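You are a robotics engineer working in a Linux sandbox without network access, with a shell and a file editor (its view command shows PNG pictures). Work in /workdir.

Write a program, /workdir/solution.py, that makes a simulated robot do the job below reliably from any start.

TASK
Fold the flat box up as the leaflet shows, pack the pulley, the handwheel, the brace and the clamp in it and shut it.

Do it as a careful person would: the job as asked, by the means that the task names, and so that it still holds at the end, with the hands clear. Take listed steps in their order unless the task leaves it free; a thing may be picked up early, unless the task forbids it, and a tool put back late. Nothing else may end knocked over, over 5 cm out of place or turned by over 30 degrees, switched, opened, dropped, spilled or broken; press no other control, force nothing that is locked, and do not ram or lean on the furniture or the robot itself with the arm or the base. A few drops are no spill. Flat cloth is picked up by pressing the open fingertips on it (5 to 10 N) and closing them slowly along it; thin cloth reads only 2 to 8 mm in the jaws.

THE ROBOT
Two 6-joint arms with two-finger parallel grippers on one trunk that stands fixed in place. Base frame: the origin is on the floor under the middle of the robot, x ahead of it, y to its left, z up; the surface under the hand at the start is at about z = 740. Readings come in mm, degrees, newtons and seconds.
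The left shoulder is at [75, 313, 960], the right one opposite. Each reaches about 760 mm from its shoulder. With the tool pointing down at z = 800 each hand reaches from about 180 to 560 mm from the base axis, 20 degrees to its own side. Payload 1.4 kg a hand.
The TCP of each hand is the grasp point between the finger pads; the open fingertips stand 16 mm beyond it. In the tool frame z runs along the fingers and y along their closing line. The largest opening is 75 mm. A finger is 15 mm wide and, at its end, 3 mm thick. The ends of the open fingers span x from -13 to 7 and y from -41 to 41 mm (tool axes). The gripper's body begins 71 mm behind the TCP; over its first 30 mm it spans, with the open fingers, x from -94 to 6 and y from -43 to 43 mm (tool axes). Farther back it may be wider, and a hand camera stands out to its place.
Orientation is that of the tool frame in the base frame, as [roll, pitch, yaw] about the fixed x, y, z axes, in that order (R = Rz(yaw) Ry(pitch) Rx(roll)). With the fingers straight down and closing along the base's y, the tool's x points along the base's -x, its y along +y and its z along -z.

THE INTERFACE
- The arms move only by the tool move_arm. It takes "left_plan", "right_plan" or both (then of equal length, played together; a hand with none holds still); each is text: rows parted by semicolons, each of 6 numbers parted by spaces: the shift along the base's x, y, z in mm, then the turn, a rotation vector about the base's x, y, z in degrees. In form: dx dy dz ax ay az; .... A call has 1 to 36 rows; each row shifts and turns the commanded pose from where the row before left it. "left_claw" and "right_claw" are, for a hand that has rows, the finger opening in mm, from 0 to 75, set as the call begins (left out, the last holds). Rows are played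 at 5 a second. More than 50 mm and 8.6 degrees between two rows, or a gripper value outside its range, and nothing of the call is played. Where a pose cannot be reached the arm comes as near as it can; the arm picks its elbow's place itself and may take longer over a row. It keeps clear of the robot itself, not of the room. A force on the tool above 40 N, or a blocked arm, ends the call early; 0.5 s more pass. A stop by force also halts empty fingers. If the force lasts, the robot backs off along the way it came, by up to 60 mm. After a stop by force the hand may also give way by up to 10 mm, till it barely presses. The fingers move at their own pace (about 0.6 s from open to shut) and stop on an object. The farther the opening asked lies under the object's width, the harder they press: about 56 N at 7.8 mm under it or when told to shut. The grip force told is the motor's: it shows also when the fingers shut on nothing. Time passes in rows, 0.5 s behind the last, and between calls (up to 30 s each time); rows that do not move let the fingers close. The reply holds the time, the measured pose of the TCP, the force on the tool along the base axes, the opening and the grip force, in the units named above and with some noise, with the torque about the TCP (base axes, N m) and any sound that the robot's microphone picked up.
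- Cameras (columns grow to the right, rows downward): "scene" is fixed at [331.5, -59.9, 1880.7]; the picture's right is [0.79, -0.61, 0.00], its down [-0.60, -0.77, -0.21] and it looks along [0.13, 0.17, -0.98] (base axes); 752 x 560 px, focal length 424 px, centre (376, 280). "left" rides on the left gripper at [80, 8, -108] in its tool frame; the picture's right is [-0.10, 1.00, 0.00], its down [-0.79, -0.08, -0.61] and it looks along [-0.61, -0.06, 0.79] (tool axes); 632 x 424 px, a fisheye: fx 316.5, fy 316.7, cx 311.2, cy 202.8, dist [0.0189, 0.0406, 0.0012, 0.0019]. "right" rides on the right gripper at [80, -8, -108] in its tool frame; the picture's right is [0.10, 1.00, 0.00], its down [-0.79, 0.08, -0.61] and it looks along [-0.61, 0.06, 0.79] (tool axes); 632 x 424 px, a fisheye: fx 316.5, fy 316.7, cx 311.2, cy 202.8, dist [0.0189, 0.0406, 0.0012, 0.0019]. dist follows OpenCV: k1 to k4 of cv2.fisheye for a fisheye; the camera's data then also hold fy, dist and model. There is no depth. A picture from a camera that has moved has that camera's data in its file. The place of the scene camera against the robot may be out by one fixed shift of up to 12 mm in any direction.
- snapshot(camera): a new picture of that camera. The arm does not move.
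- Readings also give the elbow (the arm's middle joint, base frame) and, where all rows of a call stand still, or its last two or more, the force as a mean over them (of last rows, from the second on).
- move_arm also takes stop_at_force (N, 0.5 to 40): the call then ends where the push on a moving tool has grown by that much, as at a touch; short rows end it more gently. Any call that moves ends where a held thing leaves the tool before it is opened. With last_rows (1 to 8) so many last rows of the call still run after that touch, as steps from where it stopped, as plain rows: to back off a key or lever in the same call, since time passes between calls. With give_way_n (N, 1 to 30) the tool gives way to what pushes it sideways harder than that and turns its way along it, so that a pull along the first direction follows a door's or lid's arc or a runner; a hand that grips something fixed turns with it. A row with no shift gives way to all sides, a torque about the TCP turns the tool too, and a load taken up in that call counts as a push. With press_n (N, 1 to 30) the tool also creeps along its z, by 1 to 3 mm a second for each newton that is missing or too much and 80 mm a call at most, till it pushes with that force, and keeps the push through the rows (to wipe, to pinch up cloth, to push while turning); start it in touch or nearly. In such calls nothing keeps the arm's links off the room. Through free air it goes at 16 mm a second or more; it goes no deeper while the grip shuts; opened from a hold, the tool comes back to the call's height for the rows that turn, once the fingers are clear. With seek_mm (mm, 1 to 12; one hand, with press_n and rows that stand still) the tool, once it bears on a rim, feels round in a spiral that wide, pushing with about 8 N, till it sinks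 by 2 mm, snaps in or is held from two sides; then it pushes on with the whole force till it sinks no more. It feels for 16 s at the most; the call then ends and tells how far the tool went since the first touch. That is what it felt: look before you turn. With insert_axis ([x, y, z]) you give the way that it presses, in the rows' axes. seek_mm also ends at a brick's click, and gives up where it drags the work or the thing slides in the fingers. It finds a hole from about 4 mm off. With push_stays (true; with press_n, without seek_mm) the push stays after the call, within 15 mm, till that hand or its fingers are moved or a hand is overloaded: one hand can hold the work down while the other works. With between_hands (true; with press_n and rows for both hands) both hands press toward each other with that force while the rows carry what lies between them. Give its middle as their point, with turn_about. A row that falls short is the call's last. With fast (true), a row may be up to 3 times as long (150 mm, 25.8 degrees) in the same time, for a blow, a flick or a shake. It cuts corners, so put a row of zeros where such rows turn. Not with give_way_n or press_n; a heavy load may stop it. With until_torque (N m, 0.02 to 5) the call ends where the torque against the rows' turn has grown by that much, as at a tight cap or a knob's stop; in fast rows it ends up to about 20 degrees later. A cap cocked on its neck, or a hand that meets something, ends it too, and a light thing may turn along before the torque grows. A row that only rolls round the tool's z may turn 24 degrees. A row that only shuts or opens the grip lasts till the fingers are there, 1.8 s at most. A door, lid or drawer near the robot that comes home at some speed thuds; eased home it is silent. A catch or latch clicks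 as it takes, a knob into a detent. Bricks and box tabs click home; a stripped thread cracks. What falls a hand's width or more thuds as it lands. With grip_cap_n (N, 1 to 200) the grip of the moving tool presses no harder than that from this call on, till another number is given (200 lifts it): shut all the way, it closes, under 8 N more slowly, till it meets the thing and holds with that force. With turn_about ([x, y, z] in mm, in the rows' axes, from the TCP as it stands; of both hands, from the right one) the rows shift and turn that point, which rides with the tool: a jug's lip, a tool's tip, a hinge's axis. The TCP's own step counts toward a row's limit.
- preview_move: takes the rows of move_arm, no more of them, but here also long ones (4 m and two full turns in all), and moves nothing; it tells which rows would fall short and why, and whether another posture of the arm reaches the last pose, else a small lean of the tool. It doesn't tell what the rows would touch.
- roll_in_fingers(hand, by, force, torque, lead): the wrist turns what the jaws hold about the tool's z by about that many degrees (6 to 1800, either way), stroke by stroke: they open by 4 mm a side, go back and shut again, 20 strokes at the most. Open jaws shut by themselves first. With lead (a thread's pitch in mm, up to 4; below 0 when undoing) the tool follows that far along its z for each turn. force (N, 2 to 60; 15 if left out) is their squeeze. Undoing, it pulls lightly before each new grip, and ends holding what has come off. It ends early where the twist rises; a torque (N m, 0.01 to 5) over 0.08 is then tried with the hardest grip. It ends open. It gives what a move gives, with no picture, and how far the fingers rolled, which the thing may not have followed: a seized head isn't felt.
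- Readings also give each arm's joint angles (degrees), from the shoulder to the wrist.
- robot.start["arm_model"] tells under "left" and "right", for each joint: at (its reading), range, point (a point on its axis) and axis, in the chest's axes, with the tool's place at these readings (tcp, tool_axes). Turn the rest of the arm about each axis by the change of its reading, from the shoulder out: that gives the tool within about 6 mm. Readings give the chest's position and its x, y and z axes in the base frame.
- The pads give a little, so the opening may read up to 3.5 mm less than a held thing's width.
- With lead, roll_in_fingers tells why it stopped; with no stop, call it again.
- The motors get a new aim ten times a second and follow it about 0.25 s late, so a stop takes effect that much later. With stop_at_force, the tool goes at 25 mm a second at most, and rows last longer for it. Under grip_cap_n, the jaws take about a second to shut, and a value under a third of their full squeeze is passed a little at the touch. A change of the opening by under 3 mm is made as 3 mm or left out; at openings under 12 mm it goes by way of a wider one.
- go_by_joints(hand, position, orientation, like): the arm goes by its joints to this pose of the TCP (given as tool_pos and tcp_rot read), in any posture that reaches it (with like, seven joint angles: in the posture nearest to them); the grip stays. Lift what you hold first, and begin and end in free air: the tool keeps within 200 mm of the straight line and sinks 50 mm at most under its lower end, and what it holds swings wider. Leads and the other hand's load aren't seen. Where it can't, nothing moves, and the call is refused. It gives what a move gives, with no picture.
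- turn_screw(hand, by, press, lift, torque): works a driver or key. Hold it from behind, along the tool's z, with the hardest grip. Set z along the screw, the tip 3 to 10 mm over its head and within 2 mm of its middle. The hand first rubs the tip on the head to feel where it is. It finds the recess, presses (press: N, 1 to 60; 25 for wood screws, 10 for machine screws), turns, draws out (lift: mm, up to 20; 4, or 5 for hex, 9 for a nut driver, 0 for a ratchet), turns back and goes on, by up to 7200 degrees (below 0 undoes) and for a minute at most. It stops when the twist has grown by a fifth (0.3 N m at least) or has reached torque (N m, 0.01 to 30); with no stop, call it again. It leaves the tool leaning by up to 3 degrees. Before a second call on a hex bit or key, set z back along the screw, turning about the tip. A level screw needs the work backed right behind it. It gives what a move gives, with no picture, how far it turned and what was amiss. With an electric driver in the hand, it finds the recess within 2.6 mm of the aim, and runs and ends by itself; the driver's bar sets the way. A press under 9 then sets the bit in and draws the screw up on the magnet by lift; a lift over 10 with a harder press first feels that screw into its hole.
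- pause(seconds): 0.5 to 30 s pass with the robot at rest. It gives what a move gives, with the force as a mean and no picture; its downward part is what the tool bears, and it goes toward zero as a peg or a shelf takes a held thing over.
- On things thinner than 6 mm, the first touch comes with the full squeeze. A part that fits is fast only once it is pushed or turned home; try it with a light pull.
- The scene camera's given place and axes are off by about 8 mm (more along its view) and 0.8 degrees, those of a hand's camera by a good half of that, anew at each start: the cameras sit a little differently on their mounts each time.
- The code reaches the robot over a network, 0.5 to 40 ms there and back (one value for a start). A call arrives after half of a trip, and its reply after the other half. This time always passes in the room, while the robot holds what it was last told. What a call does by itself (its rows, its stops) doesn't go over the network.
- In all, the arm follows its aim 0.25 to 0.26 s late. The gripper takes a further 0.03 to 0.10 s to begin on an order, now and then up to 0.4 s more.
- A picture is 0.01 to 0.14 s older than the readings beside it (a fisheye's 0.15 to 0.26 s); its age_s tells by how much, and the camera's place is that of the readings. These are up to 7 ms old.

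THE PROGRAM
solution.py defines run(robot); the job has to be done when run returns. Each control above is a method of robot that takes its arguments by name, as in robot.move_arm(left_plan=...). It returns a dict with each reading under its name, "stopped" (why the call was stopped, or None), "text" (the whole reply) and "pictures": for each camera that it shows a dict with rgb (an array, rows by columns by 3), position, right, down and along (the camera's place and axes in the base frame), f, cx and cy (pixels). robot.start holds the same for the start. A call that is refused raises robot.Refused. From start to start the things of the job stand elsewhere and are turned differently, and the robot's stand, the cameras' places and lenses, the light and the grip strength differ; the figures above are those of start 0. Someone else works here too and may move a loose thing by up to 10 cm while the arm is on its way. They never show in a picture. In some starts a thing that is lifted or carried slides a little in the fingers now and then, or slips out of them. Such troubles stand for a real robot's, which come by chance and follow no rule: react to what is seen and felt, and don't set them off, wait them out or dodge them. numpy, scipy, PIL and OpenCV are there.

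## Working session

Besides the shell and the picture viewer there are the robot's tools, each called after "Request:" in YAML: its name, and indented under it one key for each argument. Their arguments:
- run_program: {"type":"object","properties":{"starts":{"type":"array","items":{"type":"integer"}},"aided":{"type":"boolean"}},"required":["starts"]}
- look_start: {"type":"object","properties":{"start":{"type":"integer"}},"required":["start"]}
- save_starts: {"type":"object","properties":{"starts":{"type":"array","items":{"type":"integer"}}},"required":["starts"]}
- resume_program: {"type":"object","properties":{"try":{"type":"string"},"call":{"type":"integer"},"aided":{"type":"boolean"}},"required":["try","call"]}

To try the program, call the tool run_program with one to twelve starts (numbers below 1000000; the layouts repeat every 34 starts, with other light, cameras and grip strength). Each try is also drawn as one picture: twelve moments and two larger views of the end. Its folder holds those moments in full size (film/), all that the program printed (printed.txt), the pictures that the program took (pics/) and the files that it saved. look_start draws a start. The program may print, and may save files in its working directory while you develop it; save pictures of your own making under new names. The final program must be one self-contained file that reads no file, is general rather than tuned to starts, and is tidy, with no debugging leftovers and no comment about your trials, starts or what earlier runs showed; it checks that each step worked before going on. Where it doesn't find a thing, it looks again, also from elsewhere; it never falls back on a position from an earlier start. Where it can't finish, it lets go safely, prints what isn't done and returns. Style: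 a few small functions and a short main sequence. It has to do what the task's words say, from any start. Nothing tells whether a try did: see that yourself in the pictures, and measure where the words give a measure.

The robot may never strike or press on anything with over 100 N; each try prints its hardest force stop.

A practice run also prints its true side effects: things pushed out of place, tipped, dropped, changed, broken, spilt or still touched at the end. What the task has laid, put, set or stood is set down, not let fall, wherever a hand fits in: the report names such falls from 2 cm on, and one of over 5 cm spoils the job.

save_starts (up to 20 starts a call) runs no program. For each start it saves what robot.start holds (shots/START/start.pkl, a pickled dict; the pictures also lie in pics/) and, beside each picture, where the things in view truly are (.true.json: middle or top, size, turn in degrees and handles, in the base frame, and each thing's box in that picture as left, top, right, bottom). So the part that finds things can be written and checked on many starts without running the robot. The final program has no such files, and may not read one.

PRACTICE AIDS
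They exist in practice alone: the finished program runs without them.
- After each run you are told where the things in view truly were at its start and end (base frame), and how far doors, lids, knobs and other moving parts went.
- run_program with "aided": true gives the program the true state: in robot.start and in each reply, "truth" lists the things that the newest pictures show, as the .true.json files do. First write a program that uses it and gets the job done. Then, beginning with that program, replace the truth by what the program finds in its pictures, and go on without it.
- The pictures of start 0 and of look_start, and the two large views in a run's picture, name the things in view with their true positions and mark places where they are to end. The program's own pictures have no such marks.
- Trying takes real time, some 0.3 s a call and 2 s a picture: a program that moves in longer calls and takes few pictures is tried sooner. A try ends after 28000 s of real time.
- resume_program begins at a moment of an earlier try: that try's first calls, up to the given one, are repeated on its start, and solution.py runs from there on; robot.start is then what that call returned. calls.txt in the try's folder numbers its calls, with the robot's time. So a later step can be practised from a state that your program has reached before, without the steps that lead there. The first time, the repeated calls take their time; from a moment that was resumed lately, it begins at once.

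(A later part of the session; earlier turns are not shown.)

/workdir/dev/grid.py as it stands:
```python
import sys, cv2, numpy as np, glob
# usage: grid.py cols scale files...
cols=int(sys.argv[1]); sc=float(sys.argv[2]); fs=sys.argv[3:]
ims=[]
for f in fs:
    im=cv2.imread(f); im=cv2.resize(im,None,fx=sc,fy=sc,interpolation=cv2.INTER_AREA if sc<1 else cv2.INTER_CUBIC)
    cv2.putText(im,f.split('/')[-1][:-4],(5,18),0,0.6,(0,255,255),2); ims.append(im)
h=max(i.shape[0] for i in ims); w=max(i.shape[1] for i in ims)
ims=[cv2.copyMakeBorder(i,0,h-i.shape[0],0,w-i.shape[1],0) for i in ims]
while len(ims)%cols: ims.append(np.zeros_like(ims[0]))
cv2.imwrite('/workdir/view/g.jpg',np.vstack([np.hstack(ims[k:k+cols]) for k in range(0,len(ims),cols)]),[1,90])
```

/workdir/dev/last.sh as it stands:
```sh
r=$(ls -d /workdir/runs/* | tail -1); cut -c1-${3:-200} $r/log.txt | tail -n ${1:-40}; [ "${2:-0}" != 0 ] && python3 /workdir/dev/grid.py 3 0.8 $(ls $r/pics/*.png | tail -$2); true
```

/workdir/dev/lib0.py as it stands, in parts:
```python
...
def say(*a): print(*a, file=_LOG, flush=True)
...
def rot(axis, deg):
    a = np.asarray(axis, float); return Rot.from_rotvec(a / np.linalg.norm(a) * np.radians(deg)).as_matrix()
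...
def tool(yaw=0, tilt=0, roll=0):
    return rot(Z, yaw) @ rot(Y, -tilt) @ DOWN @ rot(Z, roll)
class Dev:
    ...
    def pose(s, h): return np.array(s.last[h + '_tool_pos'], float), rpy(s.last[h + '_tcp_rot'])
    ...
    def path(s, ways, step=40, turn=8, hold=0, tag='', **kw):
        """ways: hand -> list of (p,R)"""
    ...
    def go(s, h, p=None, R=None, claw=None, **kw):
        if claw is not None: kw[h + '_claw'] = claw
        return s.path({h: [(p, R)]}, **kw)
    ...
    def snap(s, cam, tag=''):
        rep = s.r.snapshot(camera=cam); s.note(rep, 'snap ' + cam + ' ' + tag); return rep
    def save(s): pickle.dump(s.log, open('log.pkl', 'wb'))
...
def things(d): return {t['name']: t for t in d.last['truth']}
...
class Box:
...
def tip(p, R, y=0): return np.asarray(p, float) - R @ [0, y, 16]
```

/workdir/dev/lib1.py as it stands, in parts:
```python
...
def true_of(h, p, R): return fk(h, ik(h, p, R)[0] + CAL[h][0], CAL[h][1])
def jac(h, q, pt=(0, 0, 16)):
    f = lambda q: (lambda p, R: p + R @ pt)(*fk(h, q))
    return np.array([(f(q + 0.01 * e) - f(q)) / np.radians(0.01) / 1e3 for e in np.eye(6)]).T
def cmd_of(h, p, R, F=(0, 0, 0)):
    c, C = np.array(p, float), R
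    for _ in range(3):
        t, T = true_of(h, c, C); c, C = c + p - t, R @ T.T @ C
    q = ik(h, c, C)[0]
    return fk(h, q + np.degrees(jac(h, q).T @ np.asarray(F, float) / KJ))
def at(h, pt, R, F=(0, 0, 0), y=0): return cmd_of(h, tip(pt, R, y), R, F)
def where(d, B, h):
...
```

View /workdir/view/t0.jpg

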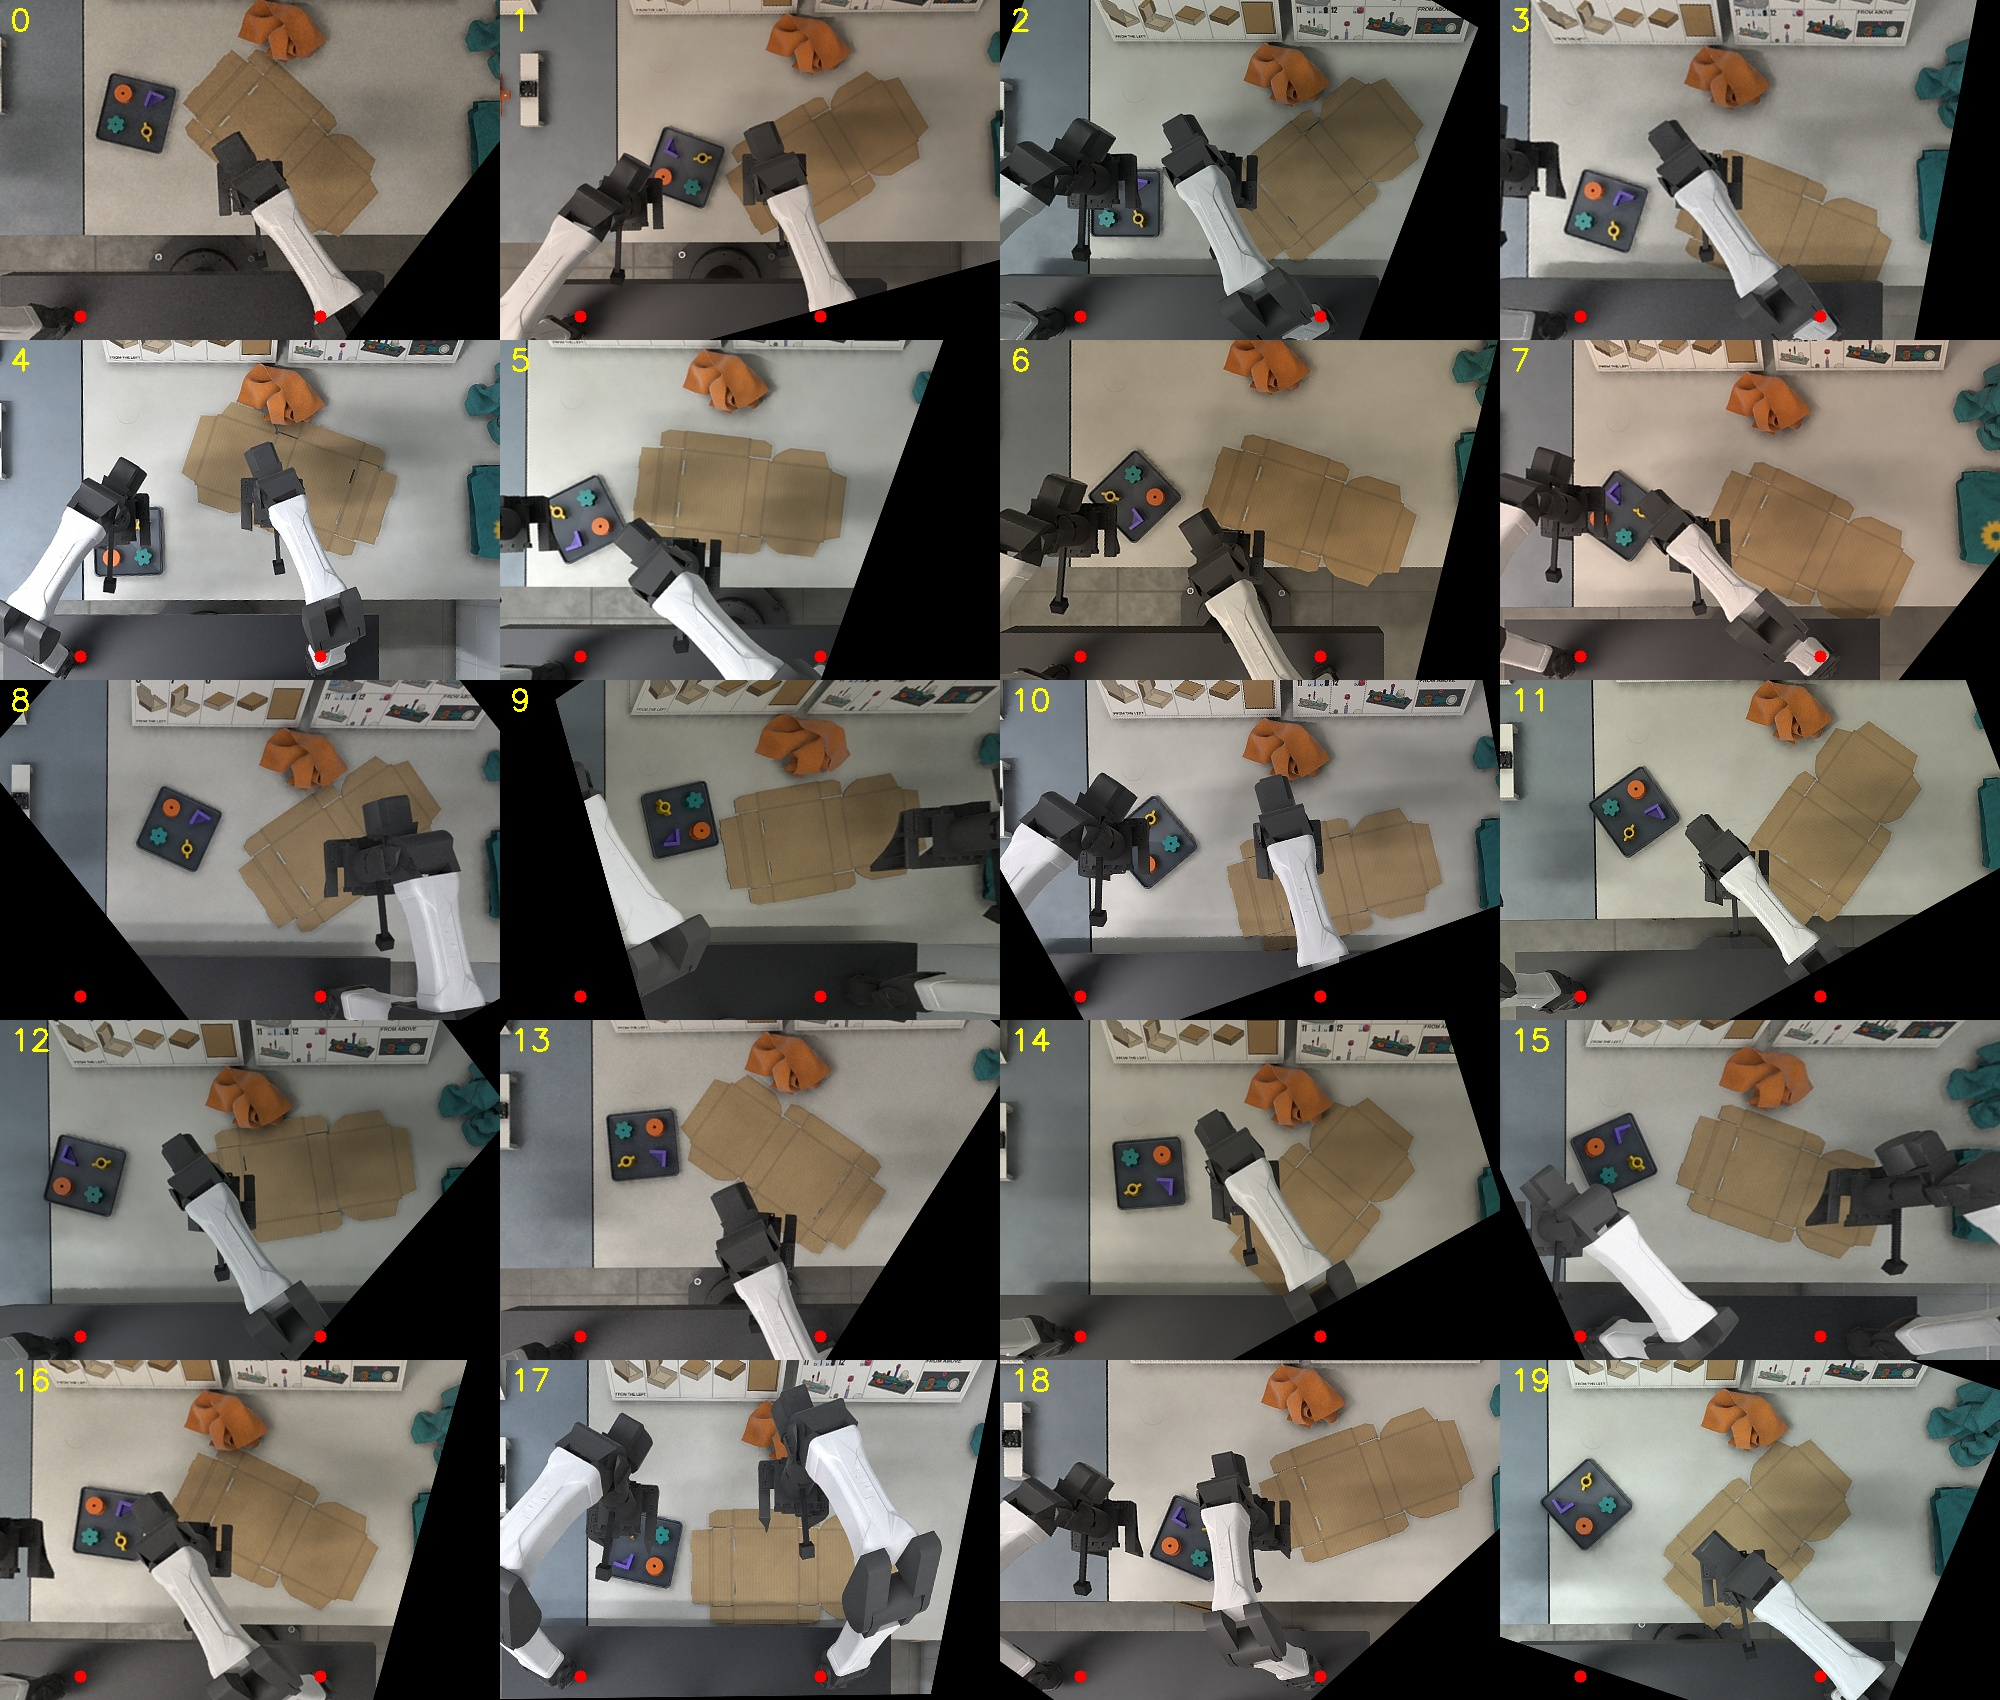

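View /workdir/view/t1.jpg

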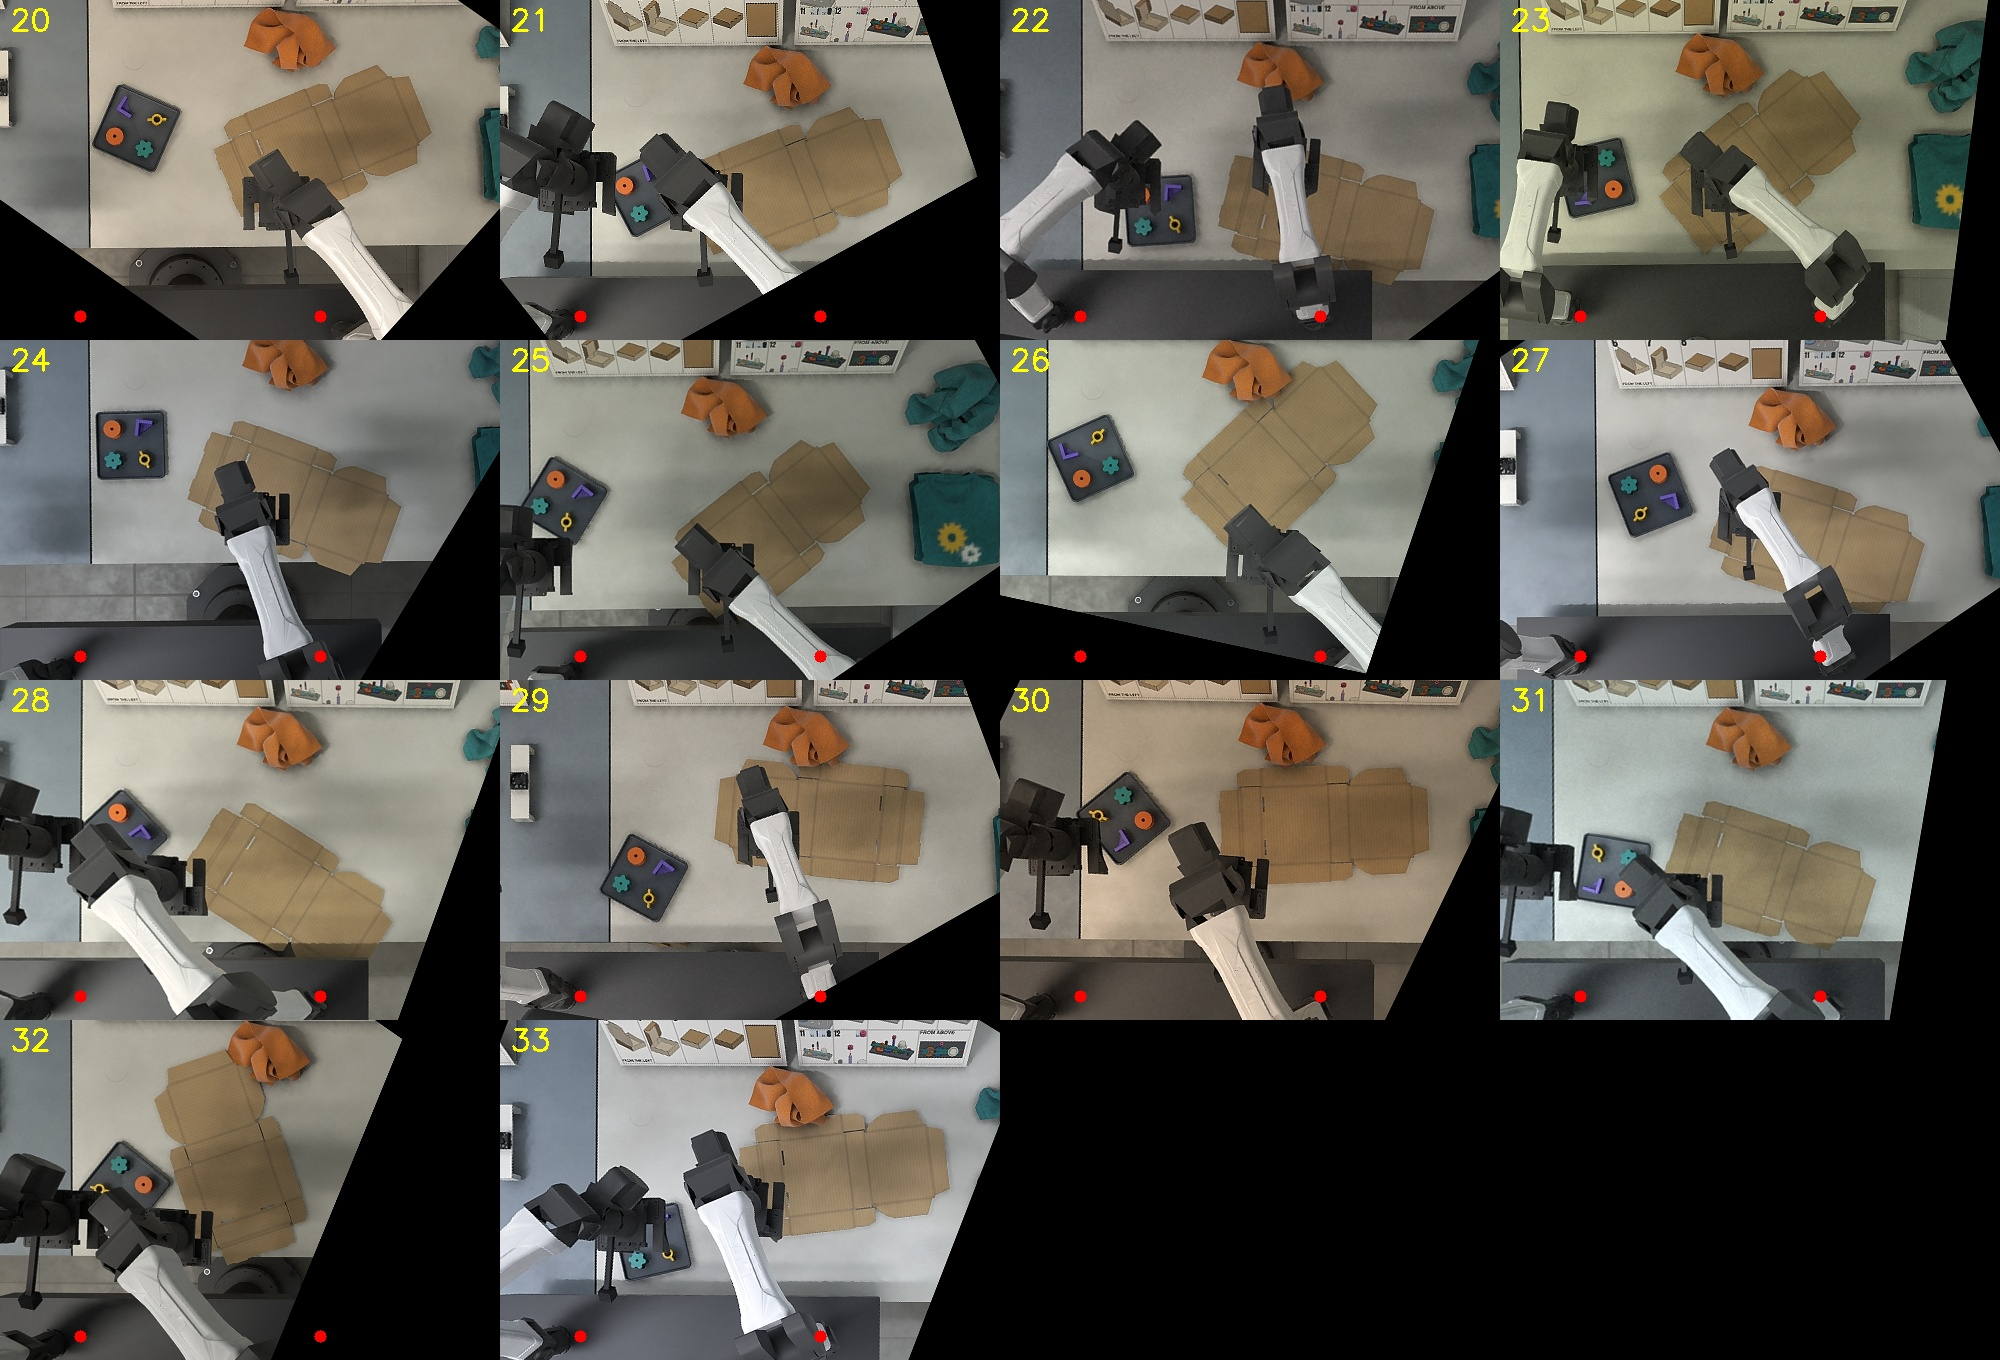

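```bash
cd /workdir; python3 - <<'E'
s=open('dev/lib1.py').read()
s=s.replace("def cmd_of(h, p, R, F=(0, 0, 0)):","def cmd_of(h, p, R, F=(0, 0, 0), pt=(0, 0, 16)):").replace("jac(h, q).T","jac(h, q, pt).T")
s=s.replace("return cmd_of(h, tip(pt, R, y), R, F)","return cmd_of(h, tip(pt, R, y), R, F, (0, y, 16))")
open('dev/lib1.py','w').write(s)
E
cat > dev/e4.py <<'E'
def run(robot):
    d = Dev(robot)
    d.path({'left': [([250, 480, 1000], tool(20))], 'right': [([300, -200, 900], tool(60))]})
    d.snap('scene'); B = Box(d); B.yaw = 173.7; B.R = rot(Z, B.yaw)
    u, v = B.R[:, 0], B.R[:, 1]
    R0 = tool(B.yaw - 90); s = -np.sign(R0[:, 1] @ u)
    def g(P, R, w, F=(0, 0, 0), claw=None, **k):
        d.go('right', *at('right', P, R, F, y=s * w / 2), claw=claw, **k); p, Q = true_of('right', *d.pose('right')); ww = d.last['right_gripper_width']
        say('    A', B.R.T @ (p + Q @ [0, s * ww / 2, 16] - B.c), 'B', B.R.T @ (p + Q @ [0, -s * ww / 2, 16] - B.c), 'grip', d.last['right_grip_force'], things(d)['flat box']['centre'])
    A = B(78, 0, 1.5)
    g(A + 40 * Z, R0, 73, claw=73); g(A + 6 * Z, R0, 73, hold=1)
    g(A, R0, 73, -20 * Z, step=4, hold=2)
    d.snap('right')
    g(A, R0, 67, -20 * Z, claw=62, grip_cap_n=14, hold=5)
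    for a in (3, 6, 10, 15, 20, 25, 30):
        g(A, rot(v, -a) @ R0, 67 - a * a / 180, -20 * Z, claw=55, hold=1, turn=3)
    d.snap('right')
    g(A, rot(v, -30) @ R0, 67, -20 * Z, claw=75, hold=3)
    d.snap('scene')
    d.save()
E
cat dev/lib0.py dev/lib1.py dev/e4.py > solution.py
```

```text
(no output)
```

Request:
run_program:
  starts: [5]
  aided: true

```text
start 5: the program ran to its end; ended at 17 s after 17 calls; force stops 0; side effects: flatbox is still touched; picture: runs/013_start5/film.png
truly, at the start (base frame, mm): flat box middle [483.0, -30.0, 741.0], turned 174.0 degrees; pulley middle [395.0, 237.0, 753.0], turned 27.0 degrees; flat box inside top [483.0, -31.0, 743.0], turned 174.0 degrees; handwheel middle [465.0, 272.0, 753.0], turned 37.0 degrees; brace middle [360.0, 306.0, 753.0], turned 19.0 degrees; clamp middle [429.0, 342.0, 753.0], turned 52.0 degrees; order tray middle [412.0, 289.0, 745.0], turned 27.0 degrees; flat box right side middle [363.0, -16.0, 741.0], turned to 0.0 degrees (shut 90.0, open 0.0); flat box right back ear middle [351.0, -123.0, 741.0], turned to 0.0 degrees (shut 90.0, open 0.0); flat box right front ear middle [375.0, 93.0, 741.0], turned to -0.0 degrees (shut 90.0, open 0.0); flat box right lid wing middle [349.0, -230.0, 741.0], turned to 0.0 degrees (shut 90.0, open 0.0); flat box inner wall middle [501.0, 132.0, 741.0], turned to 0.0 degrees (shut 90.0, open 0.0); flat box back wall middle [471.0, -137.0, 741.0], turned to -0.0 degrees (shut 90.0, open 0.0); flat box wall top middle [498.0, 105.0, 741.0], turned to -0.0 degrees (shut 90.0, open 0.0); flat box front wall middle [495.0, 78.0, 741.0], turned to -0.0 degrees (shut 90.0, open 0.0); flat box lid middle [459.0, -240.0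, 741.0], turned to 0.0 degrees (shut 90.0, open 0.0)
truly, at the end (base frame, mm): flat box middle [481.0, -29.0, 741.0], turned 174.0 degrees; pulley middle [395.0, 237.0, 753.0], turned 27.0 degrees; flat box inside top [481.0, -31.0, 743.0], turned 174.0 degrees; handwheel middle [465.0, 272.0, 753.0], turned 37.0 degrees; brace middle [360.0, 306.0, 753.0], turned 19.0 degrees; clamp middle [429.0, 342.0, 753.0], turned 52.0 degrees; flat box right side middle [361.0, -16.0, 741.0], turned to 0.1 degrees (shut 90.0, open 0.0); flat box right back ear middle [349.0, -123.0, 742.0], turned to 0.1 degrees (shut 90.0, open 0.0); flat box right front ear middle [373.0, 94.0, 742.0], turned to 0.0 degrees (shut 90.0, open 0.0); flat box front wall middle [493.0, 79.0, 742.0], turned to 0.0 degrees (shut 90.0, open 0.0); flat box back wall middle [469.0, -136.0, 741.0], turned to 0.1 degrees (shut 90.0, open 0.0); flat box wall top middle [496.0, 106.0, 742.0], turned to -0.0 degrees (shut 90.0, open 0.0); flat box inner wall middle [499.0, 133.0, 742.0], turned to -0.0 degrees (shut 90.0, open 0.0); flat box right lid wing middle [348.0, -230.0, 741.0], turned to 0.0 degrees (shut 90.0, open 0.0); flat box left side middle [601.0, -42.0, 742.0], turned to 0.0 degrees (shut 90.0, open 0.0); flat box lid middle [458.0, -239.0, 742.0], turned to -0.1 degrees (shut 90.0, open 0.0)
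truly, parts that move: flat box right side turns from 90 (shut) to 0 (open) degrees: 0 at the start, 0 to 0.1 on the way, 0.1 at the end; flat box right back ear turns from 90 (shut) to 0 (open) degrees: 0 at the start, 0 to 0.1 on the way, 0.1 at the end; flat box right front ear turns from 90 (shut) to 0 (open) degrees: -0 at the start, -0 to -0 on the way, 0 at the end; flat box right lid wing turns from 90 (shut) to 0 (open) degrees: 0 at the start, 0 to 0 on the way, 0 at the end; flat box inner wall turns from 90 (shut) to 0 (open) degrees: 0 at the start, 0 to 0 on the way, -0 at the end; flat box back wall turns from 90 (shut) to 0 (open) degrees: -0 at the start, -0 to 0.1 on the way, 0.1 at the end; flat box wall top turns from 90 (shut) to 0 (open) degrees: -0 at the start, -0 to -0 on the way, -0 at the end; flat box front wall turns from 90 (shut) to 0 (open) degrees: -0 at the start, -0 to -0 on the way, 0 at the end
```

```bash
cd /workdir; sh dev/last.sh 40 3
```

```text
1  l p [ 250.7  480.3 1000.1] e [0.7 0.3 0.1] [ 0.3 -0.1 -0.1] F [-2.2, -2.2, -1.0] w 74.9   {}
1  r p [ 299.4 -200.5  899.4] e [-0.6 -0.5 -0.6] [-0.2  0.  -0.3] F [2.7, 2.8, 0.5] w 74.9   {}
3  r p [372.4 -21.  800.5] e [-0.9 -0.7 -0.8] [ 0.  -0.2 -0.4] F [-4.1, -4.4, 0.5] w 74.9   {}
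    A [77.8  1.  40.8] B [152.7   0.5  40.6] grip 0.1 [483.0, -30.0, 741.0]
4  r p [372.  -21.  767.6] e [-0.9 -0.7  0.6] [ 0.1 -0.2 -0.4] F [0.0, 0.0, 0.5] w 74.9   {}
    A [77.8  1.   8.2] B [152.7   0.5   8. ] grip 0.0 [483.0, -30.0, 741.0]
5  r p [369.5 -19.3 758.9] e [ 5.1 -4.5 10.6] [-1.6 -1.8 -0.3] F [1.3, 2.4, 15.9] w 74.9   {}
    A [80.7 -0.6 -1.2] B [155.6  -0.9  -0. ] grip 0.1 [483.0, -30.0, 741.0]
7  r p [373.8 -19.9 758.6] e [ 5.8 -4.9 10.4] [-1.8 -2.  -0.1] F [-3.2, -0.7, 15.0] w 63.7   {}
    A [81.9 -0.5 -1.1] B [145.6  -0.6  -0.6] grip 0.1 [482.0, -29.0, 741.0]
8  r p [377.3 -20.1 759.6] e [ 5.7 -5.8  9.5] [-1.8 -2.1 -0.1] F [-3.1, -1.6, 15.4] w 55.1   {}
    A [83.3 -0.7 -1.3] B [138.3  -0.6   1.2] grip 0.0 [481.0, -29.0, 741.0]
9  r p [378.3 -20.1 761.6] e [ 2.8 -6.6  9.9] [-1.8 -1.6 -0.3] F [-2.2, -1.0, 14.2] w 55.1   {}
    A [83.1 -0.7 -1. ] B [138.   -0.7   4.3] grip 0.0 [481.0, -29.0, 741.0]
10  r p [379.7 -20.  764.2] e [-1.3 -7.4 10.8] [-2.  -0.4 -0.4] F [-2.6, -1.1, 13.8] w 55.1   {}
    A [83.2 -0.7 -0.8] B [137.5  -0.6   8.5] grip 0.1 [481.0, -29.0, 741.0]
11  r p [382.2 -19.7 767.1] e [-6.1 -8.2 12.4] [-2.4  0.9 -0.7] F [-2.6, -0.9, 13.8] w 54.7   {}
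    A [82.9 -0.9 -0.6] B [135.8  -0.8  13.2] grip 0.1 [481.0, -29.0, 741.0]
12  r p [385.5 -19.  770.1] e [-10.5  -8.5  15. ] [-2.4  2.2 -1.2] F [3.8, 3.8, 16.1] w 54.7   {}
    A [81.8 -1.6 -0.3] B [133.3  -1.6  18.1] grip 0.2 [481.0, -29.0, 741.0]
13  r p [387.6 -19.5 770.9] e [-9.1 -4.4 16.4] [-1.   1.5 -1.3] F [3.0, 3.8, 18.5] w 54.7   {}
    A [81.  -2.1 -0.9] B [131.5  -1.1  20.3] grip 0.1 [481.0, -29.0, 741.0]
14  r p [387.3 -21.3 770.3] e [-3.4  3.  17.6] [-0.7 -1.1 -1.4] F [4.0, 4.2, 20.7] w 54.7  ['right hand out of reach, approached as far as the arm can: row 2 (row 2: joint 4 at its end (1 is at the sh
    A [81.7 -0.7 -1.9] B [131.6   1.   20.3] grip 0.1 [481.0, -29.0, 741.0]
16  r p [379.8 -20.9 775. ] e [-9.6  2.3 20.9] [-0.7  0.2 -2. ] F [1.0, 3.8, 22.4] w 74.2   {}
    A [81.1 -0.2 -2. ] B [148.1   1.4  29.8] grip 0.1 [481.0, -29.0, 741.0]
```

```bash
cd /workdir; cat > dev/e4.py <<'E'
def run(robot):
    d = Dev(robot); d.n = 4
    d.snap('scene'); B = Box(d); B.yaw = 173.7; B.R = rot(Z, B.yaw)
    u, v = B.R[:, 0], B.R[:, 1]
    R0 = tool(B.yaw - 90); s = -np.sign(R0[:, 1] @ u)
    def g(P, R, w, F=(0, 0, 0), claw=None, **k):
        d.go('right', *at('right', P, R, F, y=s * w / 2), claw=claw, **k); p, Q = true_of('right', *d.pose('right')); ww = d.last['right_gripper_width']
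        say('    A', B.R.T @ (p + Q @ [0, s * ww / 2, 16] - B.c), 'B', B.R.T @ (p + Q @ [0, -s * ww / 2, 16] - B.c), 'grip', d.last['right_grip_force'], things(d)['flat box']['centre'])
    A = B(76, 0, 0)
    g(A, rot(v, 4) @ R0, 75, -22 * Z, step=4, hold=2)
    d.snap('right')
    g(A, rot(v, 4) @ R0, 69, -22 * Z, claw=60, grip_cap_n=16, hold=5)
    for a in (1, -2, -5, -10, -15, -20):
        g(A, rot(v, -a) @ R0 if 0 else rot(v, a) @ R0, 68 - a * a / 180, -22 * Z, claw=55, hold=1, turn=3)
    d.snap('right')
    g(A, rot(v, -20) @ R0, 67, -20 * Z, claw=75, hold=3)
    d.snap('scene')
    d.save()
E
cat dev/lib0.py dev/lib1.py dev/e4.py > solution.py
```

```text
(no output)
```

Request:
resume_program:
  try: "013_start5"
  call: 4
  aided: true

```text
start 5: the program ran to its end; ended at 18 s after 13 calls; force stops 0; side effects: flatbox is still touched; picture: runs/014_start5/film.png
truly, at the start (base frame, mm): flat box middle [483.0, -30.0, 741.0], turned 174.0 degrees; pulley middle [395.0, 237.0, 753.0], turned 27.0 degrees; flat box inside top [483.0, -31.0, 743.0], turned 174.0 degrees; handwheel middle [465.0, 272.0, 753.0], turned 37.0 degrees; brace middle [360.0, 306.0, 753.0], turned 19.0 degrees; clamp middle [429.0, 342.0, 753.0], turned 52.0 degrees; order tray middle [412.0, 289.0, 745.0], turned 27.0 degrees; flat box right side middle [363.0, -16.0, 741.0], turned to 0.0 degrees (shut 90.0, open 0.0); flat box right back ear middle [351.0, -123.0, 741.0], turned to 0.0 degrees (shut 90.0, open 0.0); flat box right front ear middle [375.0, 93.0, 741.0], turned to -0.0 degrees (shut 90.0, open 0.0); flat box right lid wing middle [349.0, -230.0, 741.0], turned to 0.0 degrees (shut 90.0, open 0.0); flat box inner wall middle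 [501.0, 132.0, 741.0], turned to 0.0 degrees (shut 90.0, open 0.0); flat box back wall middle [471.0, -137.0, 741.0], turned to -0.0 degrees (shut 90.0, open 0.0); flat box wall top middle [498.0, 105.0, 741.0], turned to -0.0 degrees (shut 90.0, open 0.0); flat box front wall middle [495.0, 78.0, 741.0], turned to -0.0 degrees (shut 90.0, open 0.0); flat box lid middle [459.0, -240.0, 741.0], turned to 0.0 degrees (shut 90.0, open 0.0)
truly, at the end (base frame, mm): flat box middle [485.0, -27.0, 741.0], turned 173.0 degrees; pulley middle [395.0, 237.0, 753.0], turned 27.0 degrees; flat box inside top [485.0, -28.0, 743.0], turned 173.0 degrees; handwheel middle [465.0, 272.0, 753.0], turned 37.0 degrees; brace middle [360.0, 306.0, 753.0], turned 19.0 degrees; clamp middle [429.0, 342.0, 753.0], turned 52.0 degrees; flat box right side middle [365.0, -13.0, 744.0], turned to 5.8 degrees (shut 90.0, open 0.0); flat box right back ear middle [353.0, -120.0, 744.0], turned to 0.1 degrees (shut 90.0, open 0.0); flat box right front ear middle [378.0, 97.0, 744.0], turned to 0.0 degrees (shut 90.0, open 0.0); flat box front wall middle [498.0, 81.0, 742.0], turned to 0.0 degrees (shut 90.0, open 0.0); flat box back wall middle [472.0, -134.0, 741.0], turned to 0.1 degrees (shut 90.0, open 0.0); flat box wall top middle [501.0, 108.0, 742.0], turned to -0.0 degrees (shut 90.0, open 0.0); flat box inner wall middle [504.0, 135.0, 742.0], turned to -0.0 degrees (shut 90.0, open 0.0); flat box right lid wing middle [350.0, -227.0, 742.0], turned to 0.0 degrees (shut 90.0, open 0.0); flat box left side middle [605.0, -41.0, 742.0], turned to 0.0 degrees (shut 90.0, open 0.0); flat box lid middle [460.0, -237.0, 742.0], turned to -0.1 degrees (shut 90.0, open 0.0)
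truly, parts that move: flat box right side turns from 90 (shut) to 0 (open) degrees: 0 at the start, 0 to 18.1 on the way, 5.8 at the end; flat box right back ear turns from 90 (shut) to 0 (open) degrees: 0 at the start, 0 to 0.1 on the way, 0.1 at the end; flat box right front ear turns from 90 (shut) to 0 (open) degrees: -0 at the start, -0 to 0.1 on the way, 0 at the end; flat box right lid wing turns from 90 (shut) to 0 (open) degrees: 0 at the start, 0 to 0 on the way, 0 at the end; flat box inner wall turns from 90 (shut) to 0 (open) degrees: 0 at the start, 0 to 0 on the way, -0 at the end; flat box back wall turns from 90 (shut) to 0 (open) degrees: -0 at the start, -0 to 0.1 on the way, 0.1 at the end; flat box wall top turns from 90 (shut) to 0 (open) degrees: -0 at the start, -0 to -0 on the way, -0 at the end; flat box front wall turns from 90 (shut) to 0 (open) degrees: -0 at the start, -0 to 0.1 on the way, 0 at the end
```

```bash
cd /workdir; sh dev/last.sh 40 3
```

```text
6  r p [366.4 -20.  756.2] e [ 7.  -4.4 13.9] [-1.7 -1.9  0.2] F [2.7, 0.4, 22.6] w 74.9   {}
    A [83.   0.1 -1.8] B [157.9   0.3  -4.2] grip 0.1 [483.0, -30.0, 741.0]
8  r p [369.4 -22.  755.9] e [ 6.3 -6.2 13.5] [-2.3 -1.8  0.1] F [-2.0, -0.8, 21.2] w 62.6   {}
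    A [85.9  2.  -2.2] B [148.5   2.1  -4.4] grip 14.8 [479.0, -29.0, 741.0]
9  r p [370.4 -21.7 758.1] e [ 3.1 -6.7 13.4] [-2.7 -1.5  0.1] F [-4.3, 1.3, 20.6] w 62.3   {'right side': 3.2}
    A [85.8  1.8 -1.7] B [148.1   1.9  -1.2] grip 13.4 [479.0, -29.0, 741.0]
10  r p [371.7 -21.6 760.1] e [ 0.6 -7.5 13.4] [-3.  -0.7  0. ] F [-5.0, 0.4, 19.6] w 62.3   {'right side': 7.4}
    A [85.4  1.8 -1.8] B [147.6   1.8   2.1] grip 12.4 [479.0, -29.0, 741.0]
11  r p [372.7 -21.6 761.8] e [-2.5 -8.3 13.4] [-3.3  0.1  0.1] F [-5.3, 0.1, 20.2] w 61.9   {'right side': 11.4}
    A [85.5  1.9 -2. ] B [147.    2.    5.1] grip 10.6 [479.0, -29.0, 741.0]
12  r p [374.6 -21.2 765.4] e [-7.9 -9.2 14.9] [-3.2  1.7 -0.2] F [-4.7, 0.0, 19.0] w 60.5   {'right side': 18.1}
    A [86.3  1.6 -1.4] B [145.5   1.6  10.8] grip 11.6 [479.0, -29.0, 741.0]
13  r p [377.5 -20.8 768.1] e [-12.8 -10.   16.4] [-3.2  3.2 -0.5] F [-2.8, 0.1, 17.1] w 56.9   {'right side': 5.8}
    A [87.3  1.1 -1.1] B [141.8   1.1  15.3] grip 0.0 [480.0, -29.0, 741.0]
14  r p [386.8 -17.2 769.2] e [-11.7  -7.5  17.3] [-2.2  3.1 -1.1] F [3.3, 3.5, 18.7] w 53.3   {'right side': 5.8}
    A [81.7 -3.7 -1.3] B [131.7  -3.5  17.2] grip 0.1 [485.0, -27.0, 741.0]
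16  r p [379.  -16.6 774. ] e [-17.6  -5.9  20. ] [-2.2  4.4 -1.4] F [-3.3, 1.7, 18.3] w 74.2   {'right side': 5.8}
    A [80.6 -3.  -1.3] B [149.4  -3.4  26.5] grip 0.1 [485.0, -27.0, 741.0]
```

```bash
cd /workdir; cat > dev/e4.py <<'E'
def run(robot):
    d = Dev(robot); d.n = 4
    d.snap('scene'); B = Box(d); B.yaw = 173.7; B.R = rot(Z, B.yaw)
    u, v = B.R[:, 0], B.R[:, 1]
    R0 = tool(B.yaw - 90); s = -np.sign(R0[:, 1] @ u)
    def g(P, R, w, F=(0, 0, 0), claw=None, **k):
        d.go('right', *at('right', P, R, F, y=s * w / 2), claw=claw, **k); p, Q = true_of('right', *d.pose('right')); ww = d.last['right_gripper_width']
        say('    A', B.R.T @ (p + Q @ [0, s * ww / 2, 16] - B.c), 'B', B.R.T @ (p + Q @ [0, -s * ww / 2, 16] - B.c), 'grip', d.last['right_grip_force'], things(d)['flat box']['centre'])
    A = B(75, 0, 0); P = -25 * Z
    g(A, rot(v, 4) @ R0, 75, step=4)
    g(A - 2 * Z, rot(v, 4) @ R0, 75, P, step=4, hold=1)
    g(A - 2 * Z, rot(v, 4) @ R0, 69, P, claw=0, grip_cap_n=22, hold=5)
    for a in (-2, -8, -14, -20):
        g(A - 2 * Z, rot(v, a) @ R0, 68 - a * a / 180, P, hold=1, turn=3)
    g(A - 2 * Z, rot(v, -20) @ R0, 72, P, claw=72, hold=3)
    g(A - 2 * Z, rot(v, 1) @ R0, 72, P, hold=1)
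    g(A - 2 * Z, rot(v, 1) @ R0, 66, P, claw=0, grip_cap_n=15, hold=4)
    for a in (-6, -13, -20):
        g(A - 2 * Z, rot(v, a) @ R0, 62 - a * a / 50, P, hold=1, turn=3)
    d.snap('right')
    d.snap('scene')
    d.save()
E
cat dev/lib0.py dev/lib1.py dev/e4.py > solution.py
```

```text
(no output)
```

Request:
resume_program:
  try: "013_start5"
  call: 4
  aided: true

```text
start 5: the program ran to its end; ended at 24 s after 16 calls; force stops 1, the hardest at 46 N; side effects: flatbox is still touched; picture: runs/015_start5/film.png
truly, at the start (base frame, mm): flat box middle [483.0, -30.0, 741.0], turned 174.0 degrees; pulley middle [395.0, 237.0, 753.0], turned 27.0 degrees; flat box inside top [483.0, -31.0, 743.0], turned 174.0 degrees; handwheel middle [465.0, 272.0, 753.0], turned 37.0 degrees; brace middle [360.0, 306.0, 753.0], turned 19.0 degrees; clamp middle [429.0, 342.0, 753.0], turned 52.0 degrees; order tray middle [412.0, 289.0, 745.0], turned 27.0 degrees; flat box right side middle [363.0, -16.0, 741.0], turned to 0.0 degrees (shut 90.0, open 0.0); flat box right back ear middle [351.0, -123.0, 741.0], turned to 0.0 degrees (shut 90.0, open 0.0); flat box right front ear middle [375.0, 93.0, 741.0], turned to -0.0 degrees (shut 90.0, open 0.0); flat box right lid wing middle [349.0, -230.0, 741.0], turned to 0.0 degrees (shut 90.0, open 0.0); flat box inner wall middle [501.0, 132.0, 741.0], turned to 0.0 degrees (shut 90.0, open 0.0); flat box back wall middle [471.0, -137.0, 741.0], turned to -0.0 degrees (shut 90.0, open 0.0); flat box wall top middle [498.0, 105.0, 741.0], turned to -0.0 degrees (shut 90.0, open 0.0); flat box front wall middle [495.0, 78.0, 741.0], turned to -0.0 degrees (shut 90.0, open 0.0); flat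 box lid middle [459.0, -240.0, 741.0], turned to 0.0 degrees (shut 90.0, open 0.0)
truly, at the end (base frame, mm): flat box middle [506.0, -23.0, 741.0], turned 171.0 degrees; pulley middle [395.0, 237.0, 753.0], turned 27.0 degrees; flat box inside top [506.0, -24.0, 743.0], turned 171.0 degrees; handwheel middle [465.0, 272.0, 753.0], turned 37.0 degrees; brace middle [360.0, 306.0, 753.0], turned 19.0 degrees; clamp middle [429.0, 342.0, 753.0], turned 52.0 degrees; flat box right side middle [388.0, -3.0, 747.0], turned to 13.7 degrees (shut 90.0, open 0.0); flat box right front ear middle [406.0, 105.0, 747.0], turned to 0.0 degrees (shut 90.0, open 0.0); flat box front wall middle [524.0, 84.0, 742.0], turned to 0.0 degrees (shut 90.0, open 0.0); flat box right back ear middle [370.0, -109.0, 747.0], turned to 0.2 degrees (shut 90.0, open 0.0); flat box wall top middle [528.0, 111.0, 742.0], turned to -0.0 degrees (shut 90.0, open 0.0); flat box back wall middle [489.0, -130.0, 741.0], turned to 0.1 degrees (shut 90.0, open 0.0); flat box inner wall middle [533.0, 138.0, 742.0], turned to -0.0 degrees (shut 90.0, open 0.0); flat box left side middle [625.0, -42.0, 742.0], turned to 0.0 degrees (shut 90.0, open 0.0); flat box left front ear middle [643.0, 66.0, 742.0], turned to 0.0 degrees (shut 90.0, open 0.0); flat box right lid wing middle [362.0, -216.0, 742.0], turned to 0.1 degrees (shut 90.0, open 0.0)
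truly, parts that move: flat box right side turns from 90 (shut) to 0 (open) degrees: 0 at the start, 0 to 26.4 on the way, 13.7 at the end; flat box right back ear turns from 90 (shut) to 0 (open) degrees: 0 at the start, 0 to 0.2 on the way, 0.2 at the end; flat box right front ear turns from 90 (shut) to 0 (open) degrees: -0 at the start, -0 to -0 on the way, 0 at the end; flat box right lid wing turns from 90 (shut) to 0 (open) degrees: 0 at the start, 0 to 0.1 on the way, 0.1 at the end; flat box inner wall turns from 90 (shut) to 0 (open) degrees: 0 at the start, 0 to 0 on the way, -0 at the end; flat box back wall turns from 90 (shut) to 0 (open) degrees: -0 at the start, -0 to 0.1 on the way, 0.1 at the end; flat box wall top turns from 90 (shut) to 0 (open) degrees: -0 at the start, -0 to -0 on the way, -0 at the end; flat box front wall turns from 90 (shut) to 0 (open) degrees: -0 at the start, -0 to -0 on the way, 0 at the end
```

```bash
cd /workdir; sh dev/last.sh 40 3
```

```text
6  r p [372.4 -21.5 758.9] e [-1.4 -0.9  2.6] [-0.5  0.9  0.2] F [0.6, -0.2, 5.3] w 74.9   {}
    A [76.6  1.1  1.9] B [151.4   1.5  -2.3] grip 0.1 [483.0, -30.0, 741.0]
7  r p [367.8 -22.4 754.6] e [ 9.3 -7.3 16.2] [-2.3 -2.4  0.7] F [5.9, 1.3, 27.2] w 74.5   {}
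    A [81.5  2.1 -3.4] B [156.    3.   -5.8] grip 0.1 [483.0, -30.0, 741.0]
8  r p [368.6 -23.4 754.6] e [ 6.4 -8.1 16.1] [-3.2 -2.   0.7] F [0.2, 1.0, 26.8] w 63.7   {}
    A [86.1  3.4 -3.8] B [149.7   4.1  -5.7] grip 15.7 [480.0, -29.0, 741.0]
9  r p [372.8 -22.6 759.4] e [ 1.7 -9.2 16.6] [-3.5 -1.1  0.4] F [-1.5, 2.9, 24.6] w 63.4   {'right side': 7.3}
    A [83.6  2.5 -2.4] B [146.9   3.    1.4] grip 17.7 [480.0, -29.0, 741.0]
10  r p [374.9 -22.3 763.2] e [ -5.4 -10.7  17.5] [-3.4  0.7  0.2] F [-0.8, 2.2, 24.5] w 62.6   {'right side': 15.5}
    A [83.9  2.3 -2.4] B [145.7   2.7   7.8] grip 17.4 [480.0, -29.0, 741.0]
11  r p [376.6 -22.2 767.3] e [-13.8 -12.3  20.1] [-3.7  3.  -0.5] F [-3.3, 0.6, 22.0] w 58.3   {'right side': 23.5}
    A [86.9  2.6 -1.6] B [143.    2.6  14.2] grip 11.1 [480.0, -29.0, 741.0]
12  r p [386.3 -18.8 764.2] e [-14.8 -10.4  17.1] [-3.1  4.1 -1.2] F [3.3, 2.5, 16.2] w 42.1   {'right side': 7.4}
    A [87.5 -1.8 -4.7] B [126.8  -1.7  10.4] grip 0.1 [488.0, -25.0, 741.0]
13  r p [378.8 -15.1 772.2] e [-18.5  -6.9  23.7] [-2.   4.6 -1.5] F [0.1, 4.6, 23.4] w 70.6   {'right side': 7.4}
    A [82.5 -5.  -2.1] B [148.1  -4.8  24.1] grip 0.0 [488.0, -25.0, 741.0]
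14  STOP r p [381.   -8.9 771. ] e [16.7  5.3 30.1] [ 1.2  3.2 -0.4] F [-5.1, -4.3, 1.3] w 71.6 stopped in row 3 (right hand): the force on the tool passed its limit at 46 N (the readings are from aft
    A [ 73.8 -12.8   7.3] B [145.  -12.8  15. ] grip 0.0 [489.0, -25.0, 741.0]
15  r p [379.3 -11.4 754.9] e [11.2  3.  14.1] [-0.1 -2.9  0.4] F [-1.2, 3.1, 25.5] w 62.6   {'right side': 7.0}
    A [ 77.7 -10.6  -4. ] B [140.3  -9.9  -4.3] grip 15.9 [489.0, -25.0, 741.0]
16  r p [383.2 -10.6 760.4] e [ 1.9  1.8 16.1] [-0.6 -0.6 -0. ] F [-3.2, 4.2, 25.0] w 61.9   {'right side': 16.8}
    A [ 76.4 -11.4  -3.1] B [137.8 -10.7   4.1] grip 12.2 [489.0, -25.0, 741.0]
17  r p [386.1 -10.7 764.5] e [-7.9 -0.3 18.8] [-1.   1.9 -0.8] F [-0.4, 4.9, 24.7] w 60.5   {'right side': 26.4}
    A [ 76.8 -11.   -3.3] B [135.6 -10.6  11.2] grip 14.1 [489.0, -25.0, 741.0]
18  r p [417.4   2.2 752.6] e [ 9.1 11.   8. ] [ 2.6 -2.   0.4] F [1.6, 2.1, 14.2] w 32.8   {'right side': 13.7}
    A [ 60.9 -29.  -12.1] B [ 92.5 -26.9  -3.7] grip 0.0 [506.0, -23.0, 741.0]
```

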